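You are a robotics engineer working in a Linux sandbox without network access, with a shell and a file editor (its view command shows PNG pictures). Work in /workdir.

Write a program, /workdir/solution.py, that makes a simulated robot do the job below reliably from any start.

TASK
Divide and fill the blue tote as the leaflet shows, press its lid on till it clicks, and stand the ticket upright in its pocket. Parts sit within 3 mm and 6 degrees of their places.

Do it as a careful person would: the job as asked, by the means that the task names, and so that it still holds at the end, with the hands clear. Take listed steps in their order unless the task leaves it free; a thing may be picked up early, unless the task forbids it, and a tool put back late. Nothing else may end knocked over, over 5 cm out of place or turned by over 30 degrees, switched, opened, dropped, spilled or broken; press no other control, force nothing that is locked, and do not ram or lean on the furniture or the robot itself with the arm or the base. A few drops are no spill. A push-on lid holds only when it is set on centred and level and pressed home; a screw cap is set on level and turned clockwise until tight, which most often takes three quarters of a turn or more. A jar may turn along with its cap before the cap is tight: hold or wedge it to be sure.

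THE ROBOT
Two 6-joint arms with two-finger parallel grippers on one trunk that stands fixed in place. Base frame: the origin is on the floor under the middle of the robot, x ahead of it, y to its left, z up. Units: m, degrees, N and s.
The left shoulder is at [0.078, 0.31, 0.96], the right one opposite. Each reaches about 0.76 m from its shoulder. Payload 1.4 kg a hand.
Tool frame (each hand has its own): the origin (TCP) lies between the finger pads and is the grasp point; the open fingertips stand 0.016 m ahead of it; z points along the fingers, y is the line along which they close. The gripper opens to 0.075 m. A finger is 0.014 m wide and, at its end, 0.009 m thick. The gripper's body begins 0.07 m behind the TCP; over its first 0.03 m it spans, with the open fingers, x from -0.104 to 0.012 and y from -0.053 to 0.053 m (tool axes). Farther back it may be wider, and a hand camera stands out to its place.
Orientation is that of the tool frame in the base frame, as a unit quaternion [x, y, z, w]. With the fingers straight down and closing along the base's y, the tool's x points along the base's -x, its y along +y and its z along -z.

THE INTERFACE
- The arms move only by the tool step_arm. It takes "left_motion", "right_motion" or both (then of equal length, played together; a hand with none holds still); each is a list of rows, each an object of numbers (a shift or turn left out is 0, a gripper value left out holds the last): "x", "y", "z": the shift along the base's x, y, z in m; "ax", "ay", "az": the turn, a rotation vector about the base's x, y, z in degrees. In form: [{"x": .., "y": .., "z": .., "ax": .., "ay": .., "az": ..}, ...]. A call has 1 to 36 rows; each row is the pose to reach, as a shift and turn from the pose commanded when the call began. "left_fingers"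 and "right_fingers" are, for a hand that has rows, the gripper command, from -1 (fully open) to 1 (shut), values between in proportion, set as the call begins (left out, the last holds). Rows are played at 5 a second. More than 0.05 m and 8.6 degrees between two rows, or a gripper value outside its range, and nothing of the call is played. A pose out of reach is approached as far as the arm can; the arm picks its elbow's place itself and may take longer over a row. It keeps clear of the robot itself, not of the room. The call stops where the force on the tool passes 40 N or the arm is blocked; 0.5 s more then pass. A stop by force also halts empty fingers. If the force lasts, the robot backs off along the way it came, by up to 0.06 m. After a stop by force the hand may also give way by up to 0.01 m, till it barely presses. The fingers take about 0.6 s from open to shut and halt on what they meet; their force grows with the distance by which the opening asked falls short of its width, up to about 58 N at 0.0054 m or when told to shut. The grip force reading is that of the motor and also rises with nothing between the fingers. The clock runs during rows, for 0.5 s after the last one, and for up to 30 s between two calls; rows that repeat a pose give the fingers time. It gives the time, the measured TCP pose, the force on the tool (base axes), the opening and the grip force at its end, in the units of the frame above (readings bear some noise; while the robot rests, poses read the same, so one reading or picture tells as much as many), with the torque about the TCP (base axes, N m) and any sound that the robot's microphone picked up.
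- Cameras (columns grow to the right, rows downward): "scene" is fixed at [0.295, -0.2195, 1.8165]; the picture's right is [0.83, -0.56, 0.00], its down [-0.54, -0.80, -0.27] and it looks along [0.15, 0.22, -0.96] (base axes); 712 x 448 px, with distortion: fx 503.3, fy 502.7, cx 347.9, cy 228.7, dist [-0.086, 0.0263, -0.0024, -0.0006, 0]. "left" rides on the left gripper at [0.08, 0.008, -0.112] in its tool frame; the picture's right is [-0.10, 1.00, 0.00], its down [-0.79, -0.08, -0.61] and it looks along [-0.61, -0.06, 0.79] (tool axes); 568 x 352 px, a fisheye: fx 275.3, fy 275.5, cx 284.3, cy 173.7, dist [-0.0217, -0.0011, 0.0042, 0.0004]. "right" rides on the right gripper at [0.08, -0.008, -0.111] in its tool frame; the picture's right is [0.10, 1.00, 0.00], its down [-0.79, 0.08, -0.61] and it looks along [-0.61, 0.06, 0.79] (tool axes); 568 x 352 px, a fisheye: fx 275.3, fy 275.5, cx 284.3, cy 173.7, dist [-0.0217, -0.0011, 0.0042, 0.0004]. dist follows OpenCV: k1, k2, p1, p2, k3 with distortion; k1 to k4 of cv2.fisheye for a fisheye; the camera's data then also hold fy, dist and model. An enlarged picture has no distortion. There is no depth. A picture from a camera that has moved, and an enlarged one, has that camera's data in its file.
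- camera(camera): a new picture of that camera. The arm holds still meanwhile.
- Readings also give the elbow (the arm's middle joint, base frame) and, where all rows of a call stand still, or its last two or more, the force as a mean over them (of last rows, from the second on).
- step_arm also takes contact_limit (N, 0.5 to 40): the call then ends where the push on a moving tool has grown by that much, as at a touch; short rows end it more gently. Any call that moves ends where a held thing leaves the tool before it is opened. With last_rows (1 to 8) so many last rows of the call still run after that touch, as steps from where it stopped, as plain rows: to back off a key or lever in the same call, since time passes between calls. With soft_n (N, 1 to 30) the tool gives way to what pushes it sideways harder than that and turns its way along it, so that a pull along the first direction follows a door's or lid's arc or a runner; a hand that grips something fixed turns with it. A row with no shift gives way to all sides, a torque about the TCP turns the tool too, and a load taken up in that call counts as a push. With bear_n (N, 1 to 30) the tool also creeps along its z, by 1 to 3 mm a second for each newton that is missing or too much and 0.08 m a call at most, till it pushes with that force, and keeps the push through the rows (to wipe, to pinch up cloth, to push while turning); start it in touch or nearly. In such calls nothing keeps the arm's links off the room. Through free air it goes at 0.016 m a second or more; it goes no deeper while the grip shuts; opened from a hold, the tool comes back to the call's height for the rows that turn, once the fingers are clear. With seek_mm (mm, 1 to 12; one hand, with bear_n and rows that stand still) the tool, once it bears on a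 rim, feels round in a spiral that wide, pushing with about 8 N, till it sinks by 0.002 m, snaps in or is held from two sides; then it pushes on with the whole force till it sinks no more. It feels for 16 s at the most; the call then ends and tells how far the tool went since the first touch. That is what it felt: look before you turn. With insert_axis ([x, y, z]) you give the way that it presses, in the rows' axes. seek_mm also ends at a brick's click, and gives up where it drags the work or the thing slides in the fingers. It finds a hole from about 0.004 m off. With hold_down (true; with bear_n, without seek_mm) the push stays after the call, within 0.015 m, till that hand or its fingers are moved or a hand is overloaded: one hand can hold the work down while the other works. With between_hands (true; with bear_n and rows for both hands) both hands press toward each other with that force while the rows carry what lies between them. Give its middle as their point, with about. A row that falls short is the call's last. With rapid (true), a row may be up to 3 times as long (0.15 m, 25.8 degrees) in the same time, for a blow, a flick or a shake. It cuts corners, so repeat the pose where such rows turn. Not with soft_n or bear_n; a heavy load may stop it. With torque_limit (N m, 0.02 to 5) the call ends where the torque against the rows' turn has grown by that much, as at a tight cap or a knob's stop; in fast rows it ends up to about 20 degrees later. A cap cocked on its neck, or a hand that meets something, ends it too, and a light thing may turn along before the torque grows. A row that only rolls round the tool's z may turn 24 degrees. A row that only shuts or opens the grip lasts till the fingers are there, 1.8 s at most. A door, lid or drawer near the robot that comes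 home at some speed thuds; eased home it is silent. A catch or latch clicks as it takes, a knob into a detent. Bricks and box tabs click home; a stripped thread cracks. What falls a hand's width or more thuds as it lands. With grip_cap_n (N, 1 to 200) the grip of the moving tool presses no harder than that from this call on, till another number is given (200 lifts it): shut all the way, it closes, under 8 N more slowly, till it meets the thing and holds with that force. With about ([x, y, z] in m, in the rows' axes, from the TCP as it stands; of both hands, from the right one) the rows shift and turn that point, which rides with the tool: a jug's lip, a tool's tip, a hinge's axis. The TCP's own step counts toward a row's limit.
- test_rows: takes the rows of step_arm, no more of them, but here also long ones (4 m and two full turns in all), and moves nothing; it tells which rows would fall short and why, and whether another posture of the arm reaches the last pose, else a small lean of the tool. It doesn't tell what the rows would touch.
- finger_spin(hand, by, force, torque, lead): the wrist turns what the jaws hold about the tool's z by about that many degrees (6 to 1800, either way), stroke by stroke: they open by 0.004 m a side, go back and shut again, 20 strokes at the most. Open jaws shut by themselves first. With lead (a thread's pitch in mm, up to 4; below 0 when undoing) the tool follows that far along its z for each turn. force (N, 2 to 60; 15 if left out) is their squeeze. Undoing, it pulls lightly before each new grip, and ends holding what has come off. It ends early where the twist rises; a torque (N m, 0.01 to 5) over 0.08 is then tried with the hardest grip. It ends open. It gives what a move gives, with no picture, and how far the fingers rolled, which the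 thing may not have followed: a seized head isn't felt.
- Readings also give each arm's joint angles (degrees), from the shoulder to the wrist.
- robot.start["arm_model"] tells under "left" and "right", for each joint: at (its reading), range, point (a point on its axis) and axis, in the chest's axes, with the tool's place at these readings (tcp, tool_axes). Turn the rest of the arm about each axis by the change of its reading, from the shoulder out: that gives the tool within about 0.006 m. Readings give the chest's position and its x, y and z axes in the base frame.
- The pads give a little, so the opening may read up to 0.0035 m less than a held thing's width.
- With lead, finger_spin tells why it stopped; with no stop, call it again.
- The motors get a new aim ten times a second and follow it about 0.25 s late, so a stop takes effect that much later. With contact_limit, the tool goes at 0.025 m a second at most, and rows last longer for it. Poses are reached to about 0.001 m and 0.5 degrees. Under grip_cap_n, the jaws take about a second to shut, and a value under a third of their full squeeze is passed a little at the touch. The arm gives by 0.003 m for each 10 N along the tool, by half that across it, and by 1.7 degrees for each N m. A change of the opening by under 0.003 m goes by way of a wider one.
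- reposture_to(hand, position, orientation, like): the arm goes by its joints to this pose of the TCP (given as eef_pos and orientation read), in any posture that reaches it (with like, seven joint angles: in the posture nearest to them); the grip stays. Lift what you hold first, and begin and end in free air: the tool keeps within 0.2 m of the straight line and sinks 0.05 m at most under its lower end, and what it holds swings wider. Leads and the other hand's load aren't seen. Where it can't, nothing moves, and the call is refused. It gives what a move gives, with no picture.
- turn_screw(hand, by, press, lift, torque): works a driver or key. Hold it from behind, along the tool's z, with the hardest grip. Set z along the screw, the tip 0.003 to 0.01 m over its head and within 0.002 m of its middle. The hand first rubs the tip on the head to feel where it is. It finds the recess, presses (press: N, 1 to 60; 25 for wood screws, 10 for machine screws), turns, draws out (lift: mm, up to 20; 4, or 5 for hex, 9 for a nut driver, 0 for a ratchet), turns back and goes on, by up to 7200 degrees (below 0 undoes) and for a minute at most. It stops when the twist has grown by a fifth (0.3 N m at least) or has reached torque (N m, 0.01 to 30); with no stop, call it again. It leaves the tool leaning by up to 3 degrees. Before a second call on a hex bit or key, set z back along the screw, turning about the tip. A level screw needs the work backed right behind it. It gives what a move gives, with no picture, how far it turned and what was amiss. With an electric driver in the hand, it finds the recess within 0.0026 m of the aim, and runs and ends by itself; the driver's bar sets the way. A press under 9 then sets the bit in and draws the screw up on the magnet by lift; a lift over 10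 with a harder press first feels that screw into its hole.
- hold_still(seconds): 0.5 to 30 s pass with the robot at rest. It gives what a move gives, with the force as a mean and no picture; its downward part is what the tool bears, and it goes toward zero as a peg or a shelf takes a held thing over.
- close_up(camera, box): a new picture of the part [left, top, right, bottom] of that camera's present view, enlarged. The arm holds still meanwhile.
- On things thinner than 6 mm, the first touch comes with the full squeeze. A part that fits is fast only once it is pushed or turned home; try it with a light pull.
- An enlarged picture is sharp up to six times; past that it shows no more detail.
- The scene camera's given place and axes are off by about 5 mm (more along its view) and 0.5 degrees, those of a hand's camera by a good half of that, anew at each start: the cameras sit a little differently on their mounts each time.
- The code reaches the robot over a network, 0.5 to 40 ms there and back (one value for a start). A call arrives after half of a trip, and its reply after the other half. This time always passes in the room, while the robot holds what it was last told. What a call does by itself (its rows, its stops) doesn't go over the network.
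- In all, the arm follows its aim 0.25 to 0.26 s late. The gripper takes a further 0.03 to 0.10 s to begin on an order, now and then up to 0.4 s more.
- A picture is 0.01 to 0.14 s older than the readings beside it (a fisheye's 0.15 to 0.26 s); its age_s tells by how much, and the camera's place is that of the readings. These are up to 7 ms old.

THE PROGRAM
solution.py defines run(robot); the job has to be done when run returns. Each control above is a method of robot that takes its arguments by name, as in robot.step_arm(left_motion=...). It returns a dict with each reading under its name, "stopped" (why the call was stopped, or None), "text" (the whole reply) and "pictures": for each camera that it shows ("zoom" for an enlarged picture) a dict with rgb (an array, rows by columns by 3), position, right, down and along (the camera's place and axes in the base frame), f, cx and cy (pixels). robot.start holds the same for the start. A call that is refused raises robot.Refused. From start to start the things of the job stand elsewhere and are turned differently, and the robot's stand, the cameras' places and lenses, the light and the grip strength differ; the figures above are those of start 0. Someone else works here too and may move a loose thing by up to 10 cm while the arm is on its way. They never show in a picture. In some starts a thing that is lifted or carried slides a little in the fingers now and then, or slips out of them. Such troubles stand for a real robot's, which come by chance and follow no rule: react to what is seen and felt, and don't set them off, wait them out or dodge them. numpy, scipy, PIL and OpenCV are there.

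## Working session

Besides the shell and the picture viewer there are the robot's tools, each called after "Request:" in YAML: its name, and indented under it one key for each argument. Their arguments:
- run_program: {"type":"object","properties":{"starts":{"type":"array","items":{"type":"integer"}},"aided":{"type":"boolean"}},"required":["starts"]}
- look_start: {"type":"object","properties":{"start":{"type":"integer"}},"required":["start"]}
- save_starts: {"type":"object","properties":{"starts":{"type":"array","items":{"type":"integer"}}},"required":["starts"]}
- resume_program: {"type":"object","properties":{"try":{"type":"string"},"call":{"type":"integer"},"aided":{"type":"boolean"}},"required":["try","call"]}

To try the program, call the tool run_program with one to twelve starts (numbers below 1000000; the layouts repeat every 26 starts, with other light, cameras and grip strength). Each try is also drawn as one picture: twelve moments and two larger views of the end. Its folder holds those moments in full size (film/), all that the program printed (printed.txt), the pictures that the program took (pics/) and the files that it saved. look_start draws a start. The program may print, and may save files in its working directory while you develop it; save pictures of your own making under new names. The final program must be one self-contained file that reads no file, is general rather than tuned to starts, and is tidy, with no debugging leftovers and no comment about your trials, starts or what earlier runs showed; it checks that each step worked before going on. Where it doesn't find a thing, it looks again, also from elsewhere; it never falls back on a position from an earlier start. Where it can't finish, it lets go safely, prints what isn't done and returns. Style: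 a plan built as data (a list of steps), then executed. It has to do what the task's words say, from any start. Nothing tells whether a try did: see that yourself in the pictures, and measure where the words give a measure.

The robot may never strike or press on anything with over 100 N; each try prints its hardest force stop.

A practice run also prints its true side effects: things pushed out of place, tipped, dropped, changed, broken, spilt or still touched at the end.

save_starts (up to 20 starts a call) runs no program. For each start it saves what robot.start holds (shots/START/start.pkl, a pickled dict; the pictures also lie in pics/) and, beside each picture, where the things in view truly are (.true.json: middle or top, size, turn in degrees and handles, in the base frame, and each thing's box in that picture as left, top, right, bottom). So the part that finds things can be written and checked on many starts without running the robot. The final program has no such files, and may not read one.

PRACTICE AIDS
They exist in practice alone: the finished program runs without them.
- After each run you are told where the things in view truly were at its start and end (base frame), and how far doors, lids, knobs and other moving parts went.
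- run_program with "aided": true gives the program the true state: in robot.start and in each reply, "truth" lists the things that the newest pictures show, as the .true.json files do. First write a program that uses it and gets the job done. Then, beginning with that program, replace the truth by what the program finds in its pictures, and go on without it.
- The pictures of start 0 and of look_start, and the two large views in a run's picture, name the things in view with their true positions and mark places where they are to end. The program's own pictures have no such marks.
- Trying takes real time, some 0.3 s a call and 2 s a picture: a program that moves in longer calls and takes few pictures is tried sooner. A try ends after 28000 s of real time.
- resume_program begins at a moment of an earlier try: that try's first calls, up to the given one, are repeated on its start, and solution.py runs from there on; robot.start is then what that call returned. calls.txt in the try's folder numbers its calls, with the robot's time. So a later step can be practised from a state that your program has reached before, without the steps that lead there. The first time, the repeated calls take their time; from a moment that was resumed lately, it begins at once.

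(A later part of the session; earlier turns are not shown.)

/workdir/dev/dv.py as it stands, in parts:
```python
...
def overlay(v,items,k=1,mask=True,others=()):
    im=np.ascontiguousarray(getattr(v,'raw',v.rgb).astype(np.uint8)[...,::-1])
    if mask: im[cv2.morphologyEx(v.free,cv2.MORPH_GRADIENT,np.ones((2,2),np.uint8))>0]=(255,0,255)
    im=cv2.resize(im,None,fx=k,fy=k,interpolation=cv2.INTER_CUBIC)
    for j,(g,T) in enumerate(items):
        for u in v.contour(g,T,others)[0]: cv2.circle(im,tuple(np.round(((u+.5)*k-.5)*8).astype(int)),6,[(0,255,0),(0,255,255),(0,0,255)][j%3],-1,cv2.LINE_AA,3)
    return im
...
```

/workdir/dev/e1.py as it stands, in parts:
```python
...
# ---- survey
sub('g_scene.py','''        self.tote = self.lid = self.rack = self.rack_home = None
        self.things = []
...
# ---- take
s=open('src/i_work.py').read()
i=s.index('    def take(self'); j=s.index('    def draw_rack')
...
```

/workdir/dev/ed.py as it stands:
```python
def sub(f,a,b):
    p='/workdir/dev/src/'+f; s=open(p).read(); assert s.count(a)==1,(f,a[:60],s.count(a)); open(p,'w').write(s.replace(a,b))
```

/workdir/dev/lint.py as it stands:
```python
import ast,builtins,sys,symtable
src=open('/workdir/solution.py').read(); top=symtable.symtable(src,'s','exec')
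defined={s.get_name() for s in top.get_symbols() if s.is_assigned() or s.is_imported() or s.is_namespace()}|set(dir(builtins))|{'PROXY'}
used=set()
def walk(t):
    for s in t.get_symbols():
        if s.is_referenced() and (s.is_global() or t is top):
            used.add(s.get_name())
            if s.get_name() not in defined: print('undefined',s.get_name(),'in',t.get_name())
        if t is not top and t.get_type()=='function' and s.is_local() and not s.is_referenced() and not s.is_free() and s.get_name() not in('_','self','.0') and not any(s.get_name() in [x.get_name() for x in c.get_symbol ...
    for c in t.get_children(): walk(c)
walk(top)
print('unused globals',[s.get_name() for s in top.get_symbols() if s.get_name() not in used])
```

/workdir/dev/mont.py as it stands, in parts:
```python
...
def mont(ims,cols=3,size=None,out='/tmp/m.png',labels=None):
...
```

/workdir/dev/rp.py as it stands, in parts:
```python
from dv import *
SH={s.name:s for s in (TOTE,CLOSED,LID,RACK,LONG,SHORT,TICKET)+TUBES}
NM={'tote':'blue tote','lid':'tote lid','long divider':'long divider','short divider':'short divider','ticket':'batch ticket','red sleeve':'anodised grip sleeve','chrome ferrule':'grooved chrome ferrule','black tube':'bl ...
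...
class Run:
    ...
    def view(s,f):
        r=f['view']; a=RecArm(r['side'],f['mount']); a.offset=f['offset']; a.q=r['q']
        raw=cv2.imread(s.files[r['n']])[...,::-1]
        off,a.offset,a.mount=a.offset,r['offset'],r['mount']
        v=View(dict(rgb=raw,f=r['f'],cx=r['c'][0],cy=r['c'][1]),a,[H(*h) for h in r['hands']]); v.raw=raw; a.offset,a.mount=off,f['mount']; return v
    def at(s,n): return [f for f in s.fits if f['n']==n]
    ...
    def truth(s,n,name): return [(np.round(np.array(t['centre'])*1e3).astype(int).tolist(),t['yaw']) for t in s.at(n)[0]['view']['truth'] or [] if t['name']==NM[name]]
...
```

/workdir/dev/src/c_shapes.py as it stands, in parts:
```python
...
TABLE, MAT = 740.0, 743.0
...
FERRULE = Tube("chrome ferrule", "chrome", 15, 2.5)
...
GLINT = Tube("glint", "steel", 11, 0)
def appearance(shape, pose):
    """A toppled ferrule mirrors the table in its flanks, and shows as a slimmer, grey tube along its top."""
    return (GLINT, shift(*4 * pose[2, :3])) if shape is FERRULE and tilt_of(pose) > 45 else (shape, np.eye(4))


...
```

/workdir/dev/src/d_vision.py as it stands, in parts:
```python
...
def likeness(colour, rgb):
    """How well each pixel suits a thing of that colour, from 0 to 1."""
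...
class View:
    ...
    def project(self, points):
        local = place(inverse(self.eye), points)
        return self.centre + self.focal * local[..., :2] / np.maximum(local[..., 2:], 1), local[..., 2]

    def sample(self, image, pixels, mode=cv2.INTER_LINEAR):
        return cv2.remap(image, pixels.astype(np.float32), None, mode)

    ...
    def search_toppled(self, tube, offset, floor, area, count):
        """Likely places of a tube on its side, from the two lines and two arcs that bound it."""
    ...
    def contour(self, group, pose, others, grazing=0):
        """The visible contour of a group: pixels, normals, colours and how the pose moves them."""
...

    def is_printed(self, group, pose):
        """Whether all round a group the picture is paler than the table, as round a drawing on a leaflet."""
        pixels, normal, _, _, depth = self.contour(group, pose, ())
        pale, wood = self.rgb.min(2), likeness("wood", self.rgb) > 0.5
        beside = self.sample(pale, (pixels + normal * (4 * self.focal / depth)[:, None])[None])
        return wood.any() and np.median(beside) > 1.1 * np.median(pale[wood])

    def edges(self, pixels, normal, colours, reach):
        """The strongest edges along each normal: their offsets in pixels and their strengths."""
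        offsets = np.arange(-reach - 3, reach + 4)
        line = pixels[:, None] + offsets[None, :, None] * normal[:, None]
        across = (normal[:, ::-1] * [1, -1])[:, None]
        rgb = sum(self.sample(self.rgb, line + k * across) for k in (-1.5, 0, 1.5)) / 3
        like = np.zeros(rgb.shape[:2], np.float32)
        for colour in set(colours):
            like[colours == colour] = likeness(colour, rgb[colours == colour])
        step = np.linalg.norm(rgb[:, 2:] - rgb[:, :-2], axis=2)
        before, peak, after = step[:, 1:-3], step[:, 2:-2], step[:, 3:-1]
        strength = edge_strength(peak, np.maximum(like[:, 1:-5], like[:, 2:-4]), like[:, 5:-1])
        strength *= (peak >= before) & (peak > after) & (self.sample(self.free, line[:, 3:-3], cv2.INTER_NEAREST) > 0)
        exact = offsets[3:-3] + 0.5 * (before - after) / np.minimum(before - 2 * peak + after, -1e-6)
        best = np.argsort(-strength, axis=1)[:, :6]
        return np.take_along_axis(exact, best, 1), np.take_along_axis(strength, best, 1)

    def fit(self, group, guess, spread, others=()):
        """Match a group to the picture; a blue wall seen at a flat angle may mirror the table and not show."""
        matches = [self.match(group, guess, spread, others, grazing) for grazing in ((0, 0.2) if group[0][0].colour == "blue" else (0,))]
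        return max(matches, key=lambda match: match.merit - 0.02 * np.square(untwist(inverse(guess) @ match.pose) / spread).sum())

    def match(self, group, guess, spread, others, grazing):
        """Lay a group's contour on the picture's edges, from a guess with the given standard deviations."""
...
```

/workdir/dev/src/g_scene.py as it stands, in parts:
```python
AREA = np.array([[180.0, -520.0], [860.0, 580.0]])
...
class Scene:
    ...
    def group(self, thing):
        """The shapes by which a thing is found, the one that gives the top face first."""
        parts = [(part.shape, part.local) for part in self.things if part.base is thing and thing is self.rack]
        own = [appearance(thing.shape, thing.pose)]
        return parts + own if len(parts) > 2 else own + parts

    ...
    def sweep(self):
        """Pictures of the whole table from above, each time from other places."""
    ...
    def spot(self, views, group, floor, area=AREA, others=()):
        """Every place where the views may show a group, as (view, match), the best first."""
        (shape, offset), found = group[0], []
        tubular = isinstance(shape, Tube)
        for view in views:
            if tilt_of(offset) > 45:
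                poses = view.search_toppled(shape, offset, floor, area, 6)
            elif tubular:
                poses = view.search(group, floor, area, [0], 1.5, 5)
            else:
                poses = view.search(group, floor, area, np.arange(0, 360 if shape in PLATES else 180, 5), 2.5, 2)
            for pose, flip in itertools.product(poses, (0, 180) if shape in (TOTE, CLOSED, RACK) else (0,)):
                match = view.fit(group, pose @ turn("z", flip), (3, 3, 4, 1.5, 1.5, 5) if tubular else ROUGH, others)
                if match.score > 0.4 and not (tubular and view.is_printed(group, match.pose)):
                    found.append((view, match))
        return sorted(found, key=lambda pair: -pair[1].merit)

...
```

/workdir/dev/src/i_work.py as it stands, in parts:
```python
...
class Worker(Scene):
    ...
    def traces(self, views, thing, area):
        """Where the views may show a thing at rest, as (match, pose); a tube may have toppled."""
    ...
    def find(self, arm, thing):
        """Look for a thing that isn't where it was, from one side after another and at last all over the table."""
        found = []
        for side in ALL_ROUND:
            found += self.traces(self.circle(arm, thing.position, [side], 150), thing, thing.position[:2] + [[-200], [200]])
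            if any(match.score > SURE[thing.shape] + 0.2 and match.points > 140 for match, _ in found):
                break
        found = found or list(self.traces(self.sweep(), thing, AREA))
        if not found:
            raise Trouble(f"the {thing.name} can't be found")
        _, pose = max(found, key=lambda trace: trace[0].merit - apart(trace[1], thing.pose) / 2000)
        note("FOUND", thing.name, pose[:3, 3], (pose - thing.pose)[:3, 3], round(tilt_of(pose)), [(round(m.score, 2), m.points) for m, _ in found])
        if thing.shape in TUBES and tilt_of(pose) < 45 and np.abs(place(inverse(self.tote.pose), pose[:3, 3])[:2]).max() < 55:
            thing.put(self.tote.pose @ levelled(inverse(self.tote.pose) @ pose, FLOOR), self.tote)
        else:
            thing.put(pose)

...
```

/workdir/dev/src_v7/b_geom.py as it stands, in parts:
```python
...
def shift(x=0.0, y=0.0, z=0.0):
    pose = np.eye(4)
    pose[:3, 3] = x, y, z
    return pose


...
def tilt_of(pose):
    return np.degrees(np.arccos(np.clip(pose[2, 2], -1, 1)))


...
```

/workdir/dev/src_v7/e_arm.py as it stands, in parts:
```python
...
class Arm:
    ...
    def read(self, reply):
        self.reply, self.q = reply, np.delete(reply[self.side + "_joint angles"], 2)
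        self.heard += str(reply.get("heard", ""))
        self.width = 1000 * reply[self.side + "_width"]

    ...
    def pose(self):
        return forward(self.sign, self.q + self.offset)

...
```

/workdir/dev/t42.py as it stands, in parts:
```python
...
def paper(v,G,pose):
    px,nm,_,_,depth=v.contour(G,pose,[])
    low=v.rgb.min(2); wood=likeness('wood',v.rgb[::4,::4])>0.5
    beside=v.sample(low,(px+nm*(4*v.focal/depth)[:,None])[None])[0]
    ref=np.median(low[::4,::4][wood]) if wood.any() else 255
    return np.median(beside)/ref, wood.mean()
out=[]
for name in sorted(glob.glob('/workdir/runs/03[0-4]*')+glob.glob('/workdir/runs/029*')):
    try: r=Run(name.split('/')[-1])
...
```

Request:
run_program:
  starts: [2,5]
  aided: true

```text
start 2: the program ran to its end; ended at 816 s after 391 calls; force stops 0; side effects: none; picture: runs/035_start2/film.png
truly, at the start (base frame, m): blue tote middle [0.372, 0.063, 0.765], turned -3.0 degrees; long divider middle [0.355, 0.266, 0.765], turned -95.0 degrees; short divider middle [0.431, 0.258, 0.765], turned -95.0 degrees; long divider middle [0.393, 0.262, 0.765], turned -95.0 degrees; short divider middle [0.469, 0.255, 0.765], turned -95.0 degrees; blacked spacer tube middle [0.399, -0.188, 0.77], turned 169.0 degrees; blacked spacer tube middle [0.388, -0.099, 0.77], turned 46.0 degrees; blacked spacer tube middle [0.333, -0.132, 0.77], turned 115.0 degrees; grooved chrome ferrule middle [0.405, -0.358, 0.77], turned 140.0 degrees; grooved chrome ferrule middle [0.342, -0.367, 0.77], turned 125.0 degrees; grooved chrome ferrule middle [0.299, -0.285, 0.77], turned 142.0 degrees; anodised grip sleeve middle [0.457, -0.172, 0.77], turned 98.0 degrees; anodised grip sleeve middle [0.32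, -0.211, 0.77], turned 78.0 degrees; anodised grip sleeve middle [0.61, -0.228, 0.77], turned 177.0 degrees; batch ticket middle [0.318, 0.269, 0.768], turned -95.0 degrees; tote lid middle [0.543, 0.039, 0.767], turned -178.0 degrees
truly, at the end (base frame, m): blue tote middle [0.374, 0.062, 0.765], turned -35.0 degrees; long divider middle [0.363, 0.047, 0.766], turned 145.0 degrees; short divider middle [0.359, 0.078, 0.766], turned 55.0 degrees; long divider middle [0.384, 0.077, 0.766], turned 145.0 degrees; short divider middle [0.394, 0.054, 0.766], turned 55.0 degrees; blacked spacer tube middle [0.399, -0.188, 0.77], turned 169.0 degrees; blacked spacer tube middle [0.388, -0.099, 0.77], turned 46.0 degrees; blacked spacer tube middle [0.333, -0.132, 0.77], turned 115.0 degrees; grooved chrome ferrule middle [0.536, -0.194, 0.755], turned -139.0 degrees; grooved chrome ferrule middle [0.377, 0.059, 0.777], turned 151.0 degrees; grooved chrome ferrule middle [0.338, 0.086, 0.777], turned -78.0 degrees; anodised grip sleeve middle [0.397, 0.096, 0.777], turned 131.0 degrees; anodised grip sleeve middle [0.435, 0.07, 0.777], turned 106.0 degrees; anodised grip sleeve middle [0.363, 0.119, 0.777], turned -97.0 degrees; batch ticket middle [0.317, 0.269, 0.768], turned -95.0 degrees; tote lid middle [0.543, 0.039, 0.767], turned -178.0 degrees
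Trouble while trying to stand a red sleeve in its cell: forced
#139 DROP red sleeve [ 447.1 -176.3  836.8] [ 201.5 -146.2   93.4]
#141 FOUND red sleeve [ 444.5 -176.8  740. ] [-2.6 -0.4  0. ] 0 [(0.71, 165)]
Trouble while trying to stand a red sleeve in its cell: forced
#206 DROP red sleeve [ 311.4 -225.4  841.4] [ 123.9 -271.3  102.6]
#208 FOUND red sleeve [ 305.9 -225.3  740. ] [-5.5  0.1  0. ] 0 [(0.79, 153)]
Trouble while trying to stand a chrome ferrule in its cell: forced
#249 DROP chrome ferrule [ 383.4 -366.4  839.8] [ 261.1 -341.2   94.7]
#251 FOUND chrome ferrule [ 366.7 -352.   755. ] [-16.7  14.3  15. ] 90 [(0.61, 160), (0.48, 132)]
Trouble while trying to stand a chrome ferrule in its cell: forced
#327 DROP chrome ferrule [ 302.9 -306.4  852.2] [ 164.1 -341.6  114.9]
#334 FOUND chrome ferrule [ 217.9 -268.3  755. ] [-85.   38.1  15. ] 90 [(0.48, 160), (0.48, 160)]
Trouble while trying to stand a chrome ferrule in its cell: the fingers missed the chrome ferrule
Trouble while trying to stand a chrome ferrule in its cell: the fingers missed the chrome ferrule
Trouble while trying to stand a chrome ferrule in its cell: the fingers missed the chrome ferrule
Trouble while trying to stand a chrome ferrule in its cell: the fingers missed the chrome ferrule
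Trouble while trying to stand a chrome ferrule in its cell: the fingers missed the chrome ferrule
Trouble while trying to stand a chrome ferrule in its cell: the fingers missed the chrome ferrule
Not done: stand a chrome ferrule in its cell; stand a black tube in its cell; press the lid on till it clicks; stand the ticket in its pocket; see that the ticket stands upright
calls 391 time 815.7

start 5: the program ran to its end; ended at 974 s after 480 calls; force stops 0; side effects: pt muzzle0 on the floor; picture: runs/035_start5/film.png
truly, at the start (base frame, m): blue tote middle [0.427, 0.14, 0.765], turned -90.0 degrees; long divider middle [0.42, 0.392, 0.765], turned -103.0 degrees; short divider middle [0.494, 0.375, 0.765], turned -103.0 degrees; long divider middle [0.457, 0.383, 0.765], turned -103.0 degrees; short divider middle [0.531, 0.366, 0.765], turned -103.0 degrees; blacked spacer tube middle [0.465, -0.029, 0.77], turned -138.0 degrees; blacked spacer tube middle [0.322, 0.177, 0.77], turned -14.0 degrees; blacked spacer tube middle [0.596, -0.111, 0.77], turned 9.0 degrees; grooved chrome ferrule middle [0.397, -0.028, 0.77], turned -66.0 degrees; grooved chrome ferrule middle [0.568, -0.005, 0.77], turned 139.0 degrees; grooved chrome ferrule middle [0.478, -0.108, 0.77], turned 40.0 degrees; anodised grip sleeve middle [0.517, -0.199, 0.77], turned -158.0 degrees; anodised grip sleeve middle [0.342, 0.264, 0.77], turned -28.0 degrees; anodised grip sleeve middle [0.41, -0.129, 0.77], turned 166.0 degrees; batch ticket middle [0.383, 0.4, 0.768], turned -103.0 degrees; tote lid middle [0.593, 0.116, 0.767], turned -102.0 degrees
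truly, at the end (base frame, m): blue tote middle [0.43, 0.138, 0.765], turned -22.0 degrees; long divider middle [0.437, 0.155, 0.766], turned 158.0 degrees; short divider middle [0.413, 0.151, 0.766], turned 68.0 degrees; long divider middle [0.423, 0.121, 0.766], turned 157.0 degrees; short divider middle [0.452, 0.135, 0.766], turned 68.0 degrees; blacked spacer tube middle [0.493, -0.049, 0.753], turned -98.0 degrees; blacked spacer tube middle [0.321, 0.176, 0.77], turned -14.0 degrees; blacked spacer tube middle [0.596, -0.111, 0.77], turned 9.0 degrees; grooved chrome ferrule middle [0.305, 0.003, 0.015], turned -105.0 degrees; grooved chrome ferrule middle [0.39, 0.155, 0.777], turned 177.0 degrees; grooved chrome ferrule middle [0.431, 0.14, 0.777], turned 63.0 degrees; anodised grip sleeve middle [0.446, 0.177, 0.777], turned -119.0 degrees; anodised grip sleeve middle [0.483, 0.16, 0.777], turned -159.0 degrees; anodised grip sleeve middle [0.405, 0.192, 0.777], turned -155.0 degrees; batch ticket middle [0.389, 0.393, 0.768], turned -103.0 degrees; tote lid middle [0.593, 0.116, 0.767], turned -102.0 degrees
#142 FOUND red sleeve [ 369.8 -219.5  740. ] [-40.1 -98.    0. ] 0 [(0.74, 167)]
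Trouble while trying to stand a red sleeve in its cell: the red sleeve wasn't where it had been
Trouble while trying to stand a red sleeve in its cell: forced
#153 DROP red sleeve [337.7 268.7 854.7] [-125.7   78.8  110.6]
#155 FOUND red sleeve [342.4 193.3 758. ] [  4.7 -75.4  18. ] 90 [(0.56, 159)]
#209 RELAY red sleeve [342.4 193.3 758. ] [545.3 288.3 758. ] left 120
Trouble while trying to stand a red sleeve in its cell: forced
#235 DROP red sleeve [315.7 253.2 837.5] [-141.8   54.3   91. ]
#239 FOUND red sleeve [367.4 258.1 758. ] [51.7  4.9 18. ] 90 [(0.74, 107), (0.65, 167)]
Trouble while trying to stand a chrome ferrule in its cell: forced
#272 DROP chrome ferrule [397.4 -22.8 845.1] [  34.  -173.2  100.5]
#274 FOUND chrome ferrule [405.1 -17.9 755. ] [ 7.7  5.  15. ] 90 [(0.61, 158)]
  #345 None ['heard: thud']
Trouble while trying to stand a chrome ferrule in its cell: forced
#348 DROP chrome ferrule [292.  157.3 819.6] [-128.4  -44.5   72. ]
#368 FOUND chrome ferrule [406.3 105.3 800. ] [114.3 -52.   60. ] 90 [(0.6, 160), (0.52, 160)]
#384 FOUND chrome ferrule [411.7 105.1 800. ] [ 61.  -22.7   0. ] 90 [(0.51, 158), (0.47, 160)]
Trouble while trying to stand a chrome ferrule in its cell: the chrome ferrule wasn't where it had been
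#385 RELAY chrome ferrule [411.7 105.1 800. ] [454.2 -73.  755. ] left 105
Trouble while trying to stand a chrome ferrule in its cell: the hand doesn't come to rest over the chrome ferrule
#420 FOUND chrome ferrule [413.4 102.1 800. ] [ 65.9 -28.5   0.4] 90 [(0.51, 158), (0.49, 158), (0.47, 158)]
Trouble while trying to stand a chrome ferrule in its cell: the chrome ferrule wasn't where it had been
#421 RELAY chrome ferrule [413.4 102.1 800. ] [454.3 -72.9 755. ] left 105
#444 FOUND chrome ferrule [397.3  95.6 800. ] [ 39.6 -28.9   0. ] 90 [(0.72, 96), (0.53, 140), (0.48, 158)]
Trouble while trying to stand a chrome ferrule in its cell: the chrome ferrule wasn't where it had been
Trouble while trying to stand a chrome ferrule in its cell: the hand doesn't come to rest over the chrome ferrule
Trouble while trying to stand a chrome ferrule in its cell: the hand doesn't come to rest over the chrome ferrule
Not done: stand a chrome ferrule in its cell; stand a black tube in its cell; press the lid on till it clicks; stand the ticket in its pocket; see that the ticket stands upright
calls 480 time 974.3
```

```bash
cd /workdir/dev && cat > t54.py <<'E'
from rp import *
import sys
out=[]
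for name in sys.argv[1:]:
    r=Run(name); cache={}
    for f in r.fits:
        sh=f['G'][0][0]
        if isinstance(sh,Tube) and f['score']>0.45 and f['points']>90 and tilt_of(f['pose']@f['G'][0][1])>45:
            if f['n'] not in cache: cache={f['n']:r.view(f)}
            v=cache[f['n']]; P=f['pose']@f['G'][0][1]; p=(P@shift(z=30))[:3,3]
            nm='grooved chrome ferrule' if sh is GLINT else NM[sh.name]
            tr=min([np.linalg.norm((np.array(t['centre'])*1e3-p)[:2]) for t in f['view']['truth'] or [] if t['name']==nm and abs(t['centre'][2]-.755)<.006],default=999)
            px,n_,_,_,depth=v.contour(f['G'],f['pose'],[])
            k=(v.focal/depth)[:,None]
            ins=np.mean([likeness(sh.colour,v.sample(v.rgb,(px-n_*d*k)[None])).mean() for d in (2,5,8)])
            outs=likeness(sh.colour,v.sample(v.rgb,(px+n_*7*k)[None])).mean()
            c=v.project(p[None])[0][0]; kk=k.mean()*55
            im=overlay(v,[(f['G'],f['pose'])],1,False); A=np.float32([[75/kk,0,75-75/kk*c[0]],[0,75/kk,75-75/kk*c[1]]])
            out.append((tr<35,sh.colour,f['score'],ins,outs,bool(v.is_printed(f['G'],f['pose'])),f['n'],np.round(p),cv2.warpAffine(im,A,(150,150))))
out=[o for o in out if not o[5]]
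for t in (True,False):
    S=sorted([o for o in out if o[0]==t],key=lambda o:(o[3]-o[4])*(1 if t else -1))
    print(t,len(S),[(o[1][:2],int(o[2]*100),int(o[3]*100),int(o[4]*100)) for o in S[:20]])
    if t: A=S[:20]
S=A+S[:30]
mont([o[-1] for o in S],10,labels=['%s%d %d/%d'%('T' if o[0] else 'F',o[2]*100,o[3]*100,o[4]*100) for o in S])
E
sed -i 's/^SH={s.name:s for s in (TOTE,CLOSED,LID,RACK,LONG,SHORT,TICKET)+TUBES}/SH={s.name:s for s in (TOTE,CLOSED,LID,RACK,LONG,SHORT,TICKET,GLINT)+TUBES}/' rp.py; python3 t54.py 035_start2 035_start5
```

```text
True 16 [('re', 49, 77, 34), ('re', 55, 80, 35), ('re', 55, 80, 31), ('re', 65, 86, 35), ('re', 73, 88, 34), ('st', 60, 99, 42), ('st', 64, 100, 40), ('st', 64, 99, 39), ('st', 59, 100, 37), ('st', 61, 96, 19), ('st', 58, 99, 18), ('st', 65, 100, 18), ('st', 53, 99, 17), ('st', 67, 99, 17), ('re', 76, 95, 0), ('re', 83, 100, 0)]
False 56 [('st', 50, 96, 15), ('st', 57, 95, 15), ('st', 49, 94, 16), ('st', 62, 92, 26), ('st', 49, 72, 6), ('st', 57, 91, 26), ('st', 48, 97, 32), ('st', 49, 97, 32), ('st', 47, 97, 32), ('st', 47, 97, 34), ('st', 46, 97, 34), ('st', 47, 97, 34), ('st', 46, 97, 35), ('st', 45, 97, 35), ('st', 46, 97, 36), ('st', 47, 97, 36), ('st', 46, 97, 37), ('st', 46, 97, 38), ('st', 60, 80, 23), ('st', 53, 99, 43)]
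```

View /tmp/m.png

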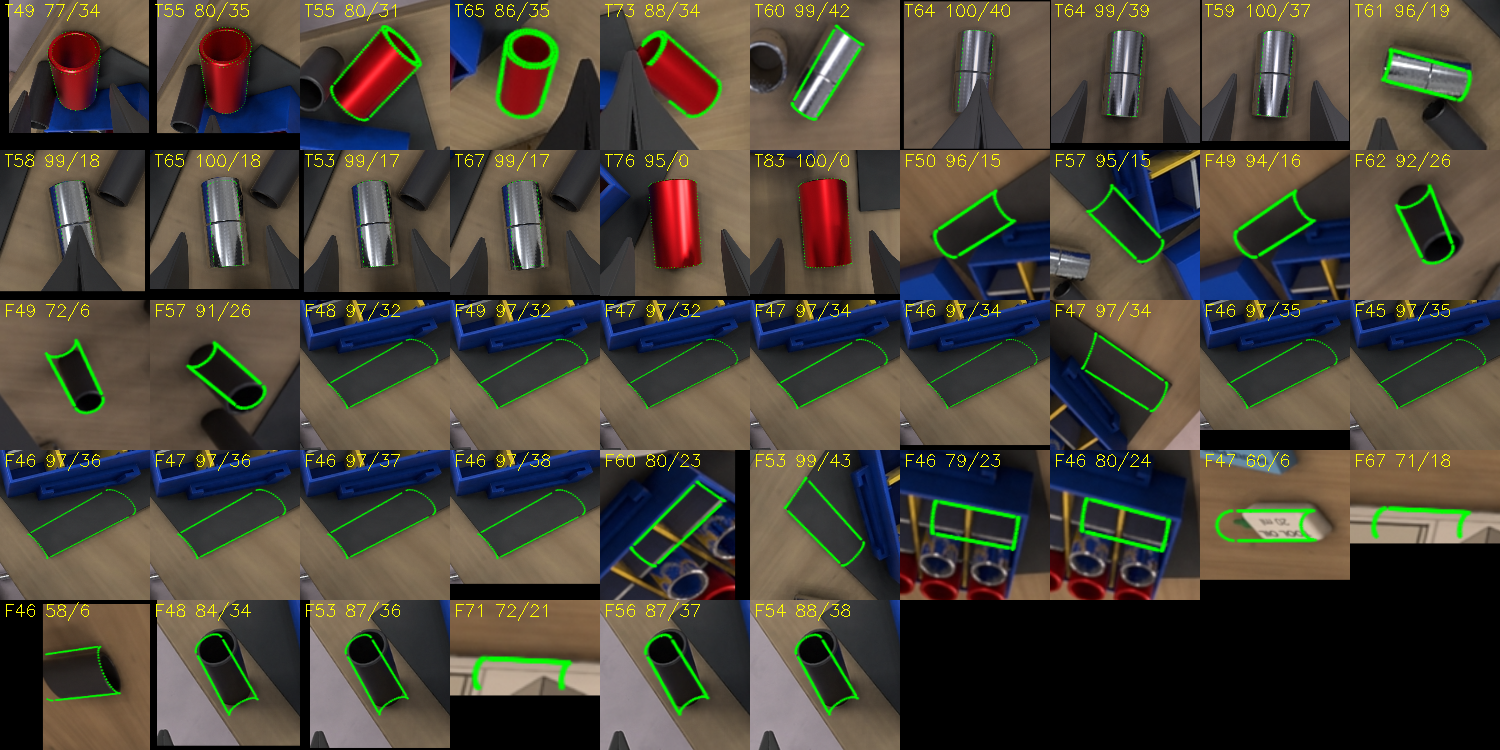

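```bash
cd /workdir/dev && cat > t55.py <<'E'
from rp import *
def stats(v,G,pose):
    px,n_,_,_,depth=v.contour(G,pose,[]); k=(v.focal/depth)[:,None]
    rgb=v.sample(v.rgb,np.array([px-n_*d*k for d in (2,4,6,8,10)]))
    pale=v.rgb.min(2); ref=np.median(pale[likeness('wood',v.rgb)>.5])
    lo,hi=np.percentile(rgb.min(2),[10,90])/ref
    return np.round([likeness('steel',rgb).mean(),lo,hi,hi-lo],2)
R={}; T=[]; F=[]
G=[(GLINT,FERRULE.toppled@appearance(FERRULE,FERRULE.toppled)[1])]
for name,n,kind,p,yaw,d in pickle.load(open('/tmp/lying.pkl','rb')):
    if 'chrome' not in kind: continue
    r=R.get(name) or R.setdefault(name,Run(name)); v=r.view(r.at(n)[0])
    for q in v.search_toppled(GLINT,G[0][1],TABLE,p[:2]+[[-200],[200]],6):
        m=v.fit(G,q,(3,3,4,1.5,1.5,5))
        if m.score>.45 and m.points>90 and not v.is_printed(G,m.pose): (T if np.hypot(*(m.pose[:2,3]-p[:2]))<32 else F).append([m.score,m.points,*stats(v,G,m.pose)])
for name in ('035_start2','035_start5'):
    r=Run(name)
    for f in r.fits:
        if f['G'][0][0] is GLINT and f['score']>.45 and f['points']>90:
            v=r.view(f); p=(f['pose']@f['G'][0][1]@shift(z=30))[:3,3]
            tr=min([np.linalg.norm((np.array(t['centre'])*1e3-p)[:2]) for t in f['view']['truth'] or [] if 'chrome' in t['name'] and abs(t['centre'][2]-.755)<.006],default=999)
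            if not v.is_printed(f['G'],f['pose']): (T if tr<35 else F).append([f['score'],f['points'],*stats(v,f['G'],f['pose'])])
T,F=np.array(T),np.array(F); print(len(T),len(F)); print(np.percentile(T,[0,10,50,100],axis=0)); print(T[np.argsort(T[:,5])[:5]]); print(F[np.argsort(-F[:,5])[:16]])
E
python3 t55.py
```

```text
28 71
[[  0.46 106.     0.72   0.3    1.31   0.55]
 [  0.52 153.5    0.81   0.35   1.65   0.9 ]
 [  0.63 158.     0.96   0.73   2.44   1.73]
 [  0.8  160.     1.     1.35   3.38   2.57]]
[[  0.76 158.     0.96   1.06   1.61   0.55]
 [  0.52 160.     0.78   1.06   1.66   0.6 ]
 [  0.71 158.     0.93   0.9    1.66   0.75]
 [  0.49 143.     0.81   0.35   1.31   0.96]
 [  0.61 158.     0.96   0.86   2.03   1.17]]
[[  0.55 158.     0.99   0.57   2.68   2.11]
 [  0.48 158.     0.83   0.41   2.51   2.1 ]
 [  0.48 148.     0.86   0.56   2.35   1.79]
 [  0.46 158.     1.     0.82   2.38   1.56]
 [  0.52 148.     0.81   0.66   2.15   1.49]
 [  0.48 158.     0.61   0.91   2.36   1.44]
 [  0.49 160.     0.77   0.65   2.01   1.35]
 [  0.51 120.     0.65   0.18   1.21   1.03]
 [  0.48 119.     0.63   0.18   1.2    1.03]
 [  0.49 117.     0.63   0.17   1.17   1.  ]
 [  0.53 140.     0.66   0.22   1.22   1.  ]
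 [  0.45 123.     0.61   0.18   1.16   0.99]
 [  0.55 132.     0.7    0.14   1.11   0.97]
 [  0.47 111.     0.62   0.21   1.12   0.91]
 [  0.51 158.     0.66   0.33   1.18   0.85]
 [  0.5  116.     1.     0.53   1.34   0.81]]
```

```bash
cd /workdir/dev && python3 - <<'E'
from rp import *
r=Run('035_start5'); last=None
for n in sorted({f['n'] for f in r.fits}):
    tr=[t for t in r.truth(n,'black tube') if t[0][0]>440 and t[0][0]<540]
    ch=[t for t in r.truth(n,'chrome ferrule') if t[0][2]<772]
    if n>260 and n<372: print(n,tr,ch)
E
sed -n '/^#30[0-9]\|^#3[1-4][0-9]/p' ../runs/035_start5/notes.txt | grep -v "miss\|lower" | cut -c1-120
```

```text
261 [([465, -29, 770], -138.0)] [([397, -28, 770], -66.0), ([568, -5, 770], 139.0), ([478, -108, 770], 40.0)]
263 [([465, -29, 770], -138.0)] [([397, -28, 770], -66.0), ([568, -5, 770], 139.0), ([478, -108, 770], 40.0)]
265 [([465, -29, 770], -138.0)] [([397, -28, 770], -66.0), ([568, -5, 770], 139.0), ([478, -108, 770], 40.0)]
274 [([494, -34, 753], -98.0)] [([437, -11, 755], -61.0), ([568, -5, 770], 139.0), ([478, -108, 770], 40.0)]
277 [([494, -34, 753], -98.0)] [([437, -11, 755], -61.0), ([568, -5, 770], 139.0), ([478, -108, 770], 40.0)]
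279 [([494, -34, 753], -98.0)] [([437, -11, 755], -61.0), ([568, -5, 770], 139.0), ([478, -108, 770], 40.0)]
284 [([494, -34, 753], -98.0)] [([437, -11, 755], -61.0), ([568, -5, 770], 139.0)]
286 [([494, -34, 753], -98.0)] [([437, -11, 755], -61.0), ([568, -5, 770], 139.0)]
288 [([494, -34, 753], -98.0)] [([437, -11, 755], -61.0), ([568, -5, 770], 139.0)]
290 [([494, -34, 753], -98.0)] [([437, -11, 755], -61.0), ([568, -5, 770], 139.0)]
292 [([494, -34, 753], -98.0)] [([437, -11, 755], -61.0), ([568, -5, 770], 139.0)]
294 [([494, -34, 753], -98.0)] [([437, -11, 755], -61.0), ([568, -5, 770], 139.0)]
296 [([494, -34, 753], -98.0)] [([437, -11, 755], -61.0), ([568, -5, 770], 139.0)]
306 [([494, -34, 753], -98.0)] [([437, -11, 755], -61.0), ([568, -5, 770], 139.0)]
308 [([494, -34, 753], -98.0)] [([437, -11, 755], -61.0), ([568, -5, 770], 139.0)]
310 [([494, -34, 753], -98.0)] [([437, -11, 755], -61.0), ([568, -5, 770], 139.0)]
312 [([494, -34, 753], -98.0)] [([437, -11, 755], -61.0), ([568, -5, 770], 139.0)]
314 [([494, -34, 753], -98.0)] [([437, -11, 755], -61.0), ([568, -5, 770], 139.0)]
319 [([494, -34, 753], -98.0)] [([437, -11, 755], -61.0)]
321 [([494, -34, 753], -98.0)] [([437, -11, 755], -61.0)]
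330 [([494, -34, 753], -98.0)] [([437, -11, 755], -61.0)]
334 [([494, -34, 753], -98.0)] [([437, -11, 755], -61.0)]
336 [([494, -34, 753], -98.0)] [([437, -11, 755], -61.0)]
338 [([494, -34, 753], -98.0)] [([437, -11, 755], -61.0)]
340 [([494, -34, 753], -98.0)] [([437, -11, 755], -61.0)]
350 [([493, -49, 753], -98.0)] [([305, 3, 15], -105.0)]
352 [([493, -49, 753], -98.0)] [([305, 3, 15], -105.0)]
354 [([493, -49, 753], -98.0)] [([305, 3, 15], -105.0)]
356 [([493, -49, 753], -98.0)] [([305, 3, 15], -105.0)]
357 [([493, -49, 753], -98.0)] [([305, 3, 15], -105.0)]
359 [([493, -49, 753], -98.0)] [([305, 3, 15], -105.0)]
360 [([493, -49, 753], -98.0)] [([305, 3, 15], -105.0)]
363 [([493, -49, 753], -98.0)] [([305, 3, 15], -105.0)]
364 [([493, -49, 753], -98.0)] [([305, 3, 15], -105.0)]
367 [([493, -49, 753], -98.0)] [([305, 3, 15], -105.0)]
368 [([493, -49, 753], -98.0)] [([305, 3, 15], -105.0)]
371 [([493, -49, 753], -98.0)] [([305, 3, 15], -105.0)]
#306 PLACED chrome ferrule (True, True) [ 0.1 -4.7  4.1] [ 0.8  0.1  0.1  0.  -0.  -0. ]
#306 TAKE chrome ferrule right 28 3.3
#308 hover chrome ferrule [-4.  -1.  -4.8  0.2 -0.9 -0.2]
#310 hover chrome ferrule [ 2.2 -1.8  2.   0.   0.5 -0. ]
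#312 hover chrome ferrule [-3.6 -1.7 -0.4  0.  -0.1  0.2]
#314 hover chrome ferrule [-1.8 -0.9 -4.   0.1 -0.1  0.1]
#315 down [-0.5  0.2  1.2  0.1 -0.1  0.2]
#316 width 29.1
#319 hover tote [-2.1  1.  -8.5 -0.4  2.  -0.5]
#321 hover tote [ 0.8 -0.5  0.6 -0.1  0.2 -0.2]
#330 PLACED chrome ferrule (True, True) [-43.4  -7.1   3.9] [-1.6  0.4 -0.1 -0.1  0.   0. ]
#330 TAKE chrome ferrule left 52 7.1
#334 hover chrome ferrule [ 1.1  1.9 -2.  -3.  -0.1  2.3]
#336 hover chrome ferrule [-4.4 -2.3  6.6 -0.3 -0.1 -0.1]
#338 hover chrome ferrule [ 0.7 -0.6 -5.  -0.1 -0.1  0.1]
#340 hover chrome ferrule [ 3.  -0.3 -1.3 -0.7  0.   0.6]
#341 down [ 7.7 -0.9 -8.8 -0.1  0.8  0.2]
#342 width 28.8
#346 trouble forced
#348 DROP chrome ferrule [292.  157.3 819.6] [-128.4  -44.5   72. ]
```

```bash
cd /workdir/dev && python3 - <<'E'
from ed import sub
s=open('src/d_vision.py').read(); i=s.index('    def is_printed'); j=s.index('    def edges(self')
open('src/d_vision.py','w').write(s[:i]+'''    def belies(self, group, pose):
        """Whether a tube's match lies on paper, which is paler than the table, or is a glint without highlights."""
        pixels, normal, _, _, depth = self.contour(group, pose, ())
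        pale = self.rgb.min(2)
        table = np.average(pale, weights=likeness("wood", self.rgb) + 1e-6)
        rings = [pixels + normal * (step * self.focal / depth)[:, None] for step in (4, -2, -4, -6, -8, -10)]
        beside, *within = self.sample(pale, np.array(rings)) / table
        dim, bright = np.percentile(within, (10, 90))
        return np.median(beside) > 1.1 or group[0][0] is GLINT and bright < max(1.25, dim + 0.5)

'''+s[j:])
sub('g_scene.py','view.is_printed(group, match.pose)','view.belies(group, match.pose)')
sub('i_work.py','''                break
        found = found or list(self.traces(self.sweep(), thing, AREA))
''','''                break
        else:
            found += self.traces(self.sweep(), thing, AREA)
''')
E
python3 - <<'E'
import re
s=open('/workdir/dev/t42.py').read()
s=s.replace("    ref=np.median(low[::4,::4][wood]) if wood.any() else 255","    ref=np.average(low,weights=likeness('wood',v.rgb)+1e-6)").replace("03[0-4]*","03[0-5]*")
open('/workdir/dev/t42.py','w').write(s)
E
python3 t42.py | head -22
```

```text
1551 [0.15 0.76 0.89 0.93 1.  ] [0.18 0.33 0.5 ]
T 9.69 0.9964693 0.42 0.44 chrome ferrule /033_start29 10 False [276.  68. 772.]
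T 14.27 0.99368393 0.39 0.5 chrome ferrule 032_start108 10 False [571. 252. 769.]
T 13.92 0.9864188 0.38 0.57 chrome ferrule s/031_start4 10 False [569. 248. 770.]
T 12.4 0.9863046 0.47 0.61 chrome ferrule 034_start128 6 False [468.  41. 769.]
T 12.4 0.9863046 0.47 0.61 chrome ferrule 034_start128 6 False [468.  41. 769.]
T 12.4 0.9863046 0.47 0.61 chrome ferrule 034_start128 6 False [468.  41. 769.]
F 204.1 1.77 0.74 0.75 chrome ferrule 034_start128 292 True [ 662. -270.  755.]
F 175.18 1.67 0.78 0.75 chrome ferrule /029_start61 326 True [ 711. -319.  756.]
F 67.66 0.88 0.31 0.46 chrome ferrule /029_start61 316 True [428. 375. 802.]
F 208.58 1.9 0.78 0.45 chrome ferrule /029_start61 326 True [ 731. -361.  800.]
F 182.72 1.32 0.63 0.45 chrome ferrule 032_start111 272 True [ 207. -459.  800.]
F 245.47 1.33 0.62 0.44 chrome ferrule 033_start111 299 True [ 198. -465.  799.]
F 514.84 1.32 0.42 0.44 chrome ferrule s/031_start2 6 False [831. 237. 769.]
F 520.35 1.32 0.42 0.44 chrome ferrule s/035_start2 6 False [836. 241. 770.]
F 339.41 1.16 0.32 0.44 black tube 032_start111 4 False [182. 194. 771.]
F 363.2 1.87 0.65 0.44 chrome ferrule /029_start61 325 True [790. 259. 799.]
F 319.3 1.33 0.32 0.44 chrome ferrule /030_start29 7 False [831. 225. 769.]
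F 520.42 1.27 0.35 0.44 chrome ferrule s/035_start2 7 False [836. 241. 770.]
F 52.72 0.31 0.52 0.43 chrome ferrule /029_start61 318 True [471. 223. 803.]
F 502.01 1.45 0.33 0.43 chrome ferrule 033_start128 7 False [852. 435. 769.]
F 502.01 1.45 0.33 0.43 chrome ferrule 033_start128 7 False [852. 435. 769.]
```

```bash
cd /workdir/dev && sed -i 's/np.median(beside) > 1.1 or/np.median(beside) > 1.2 or/' src/d_vision.py && sh build.sh xa.py; python3 lint.py | grep -v "unused local"
```

```text
1651 solution.py
unused globals ['save', 'restore']
```

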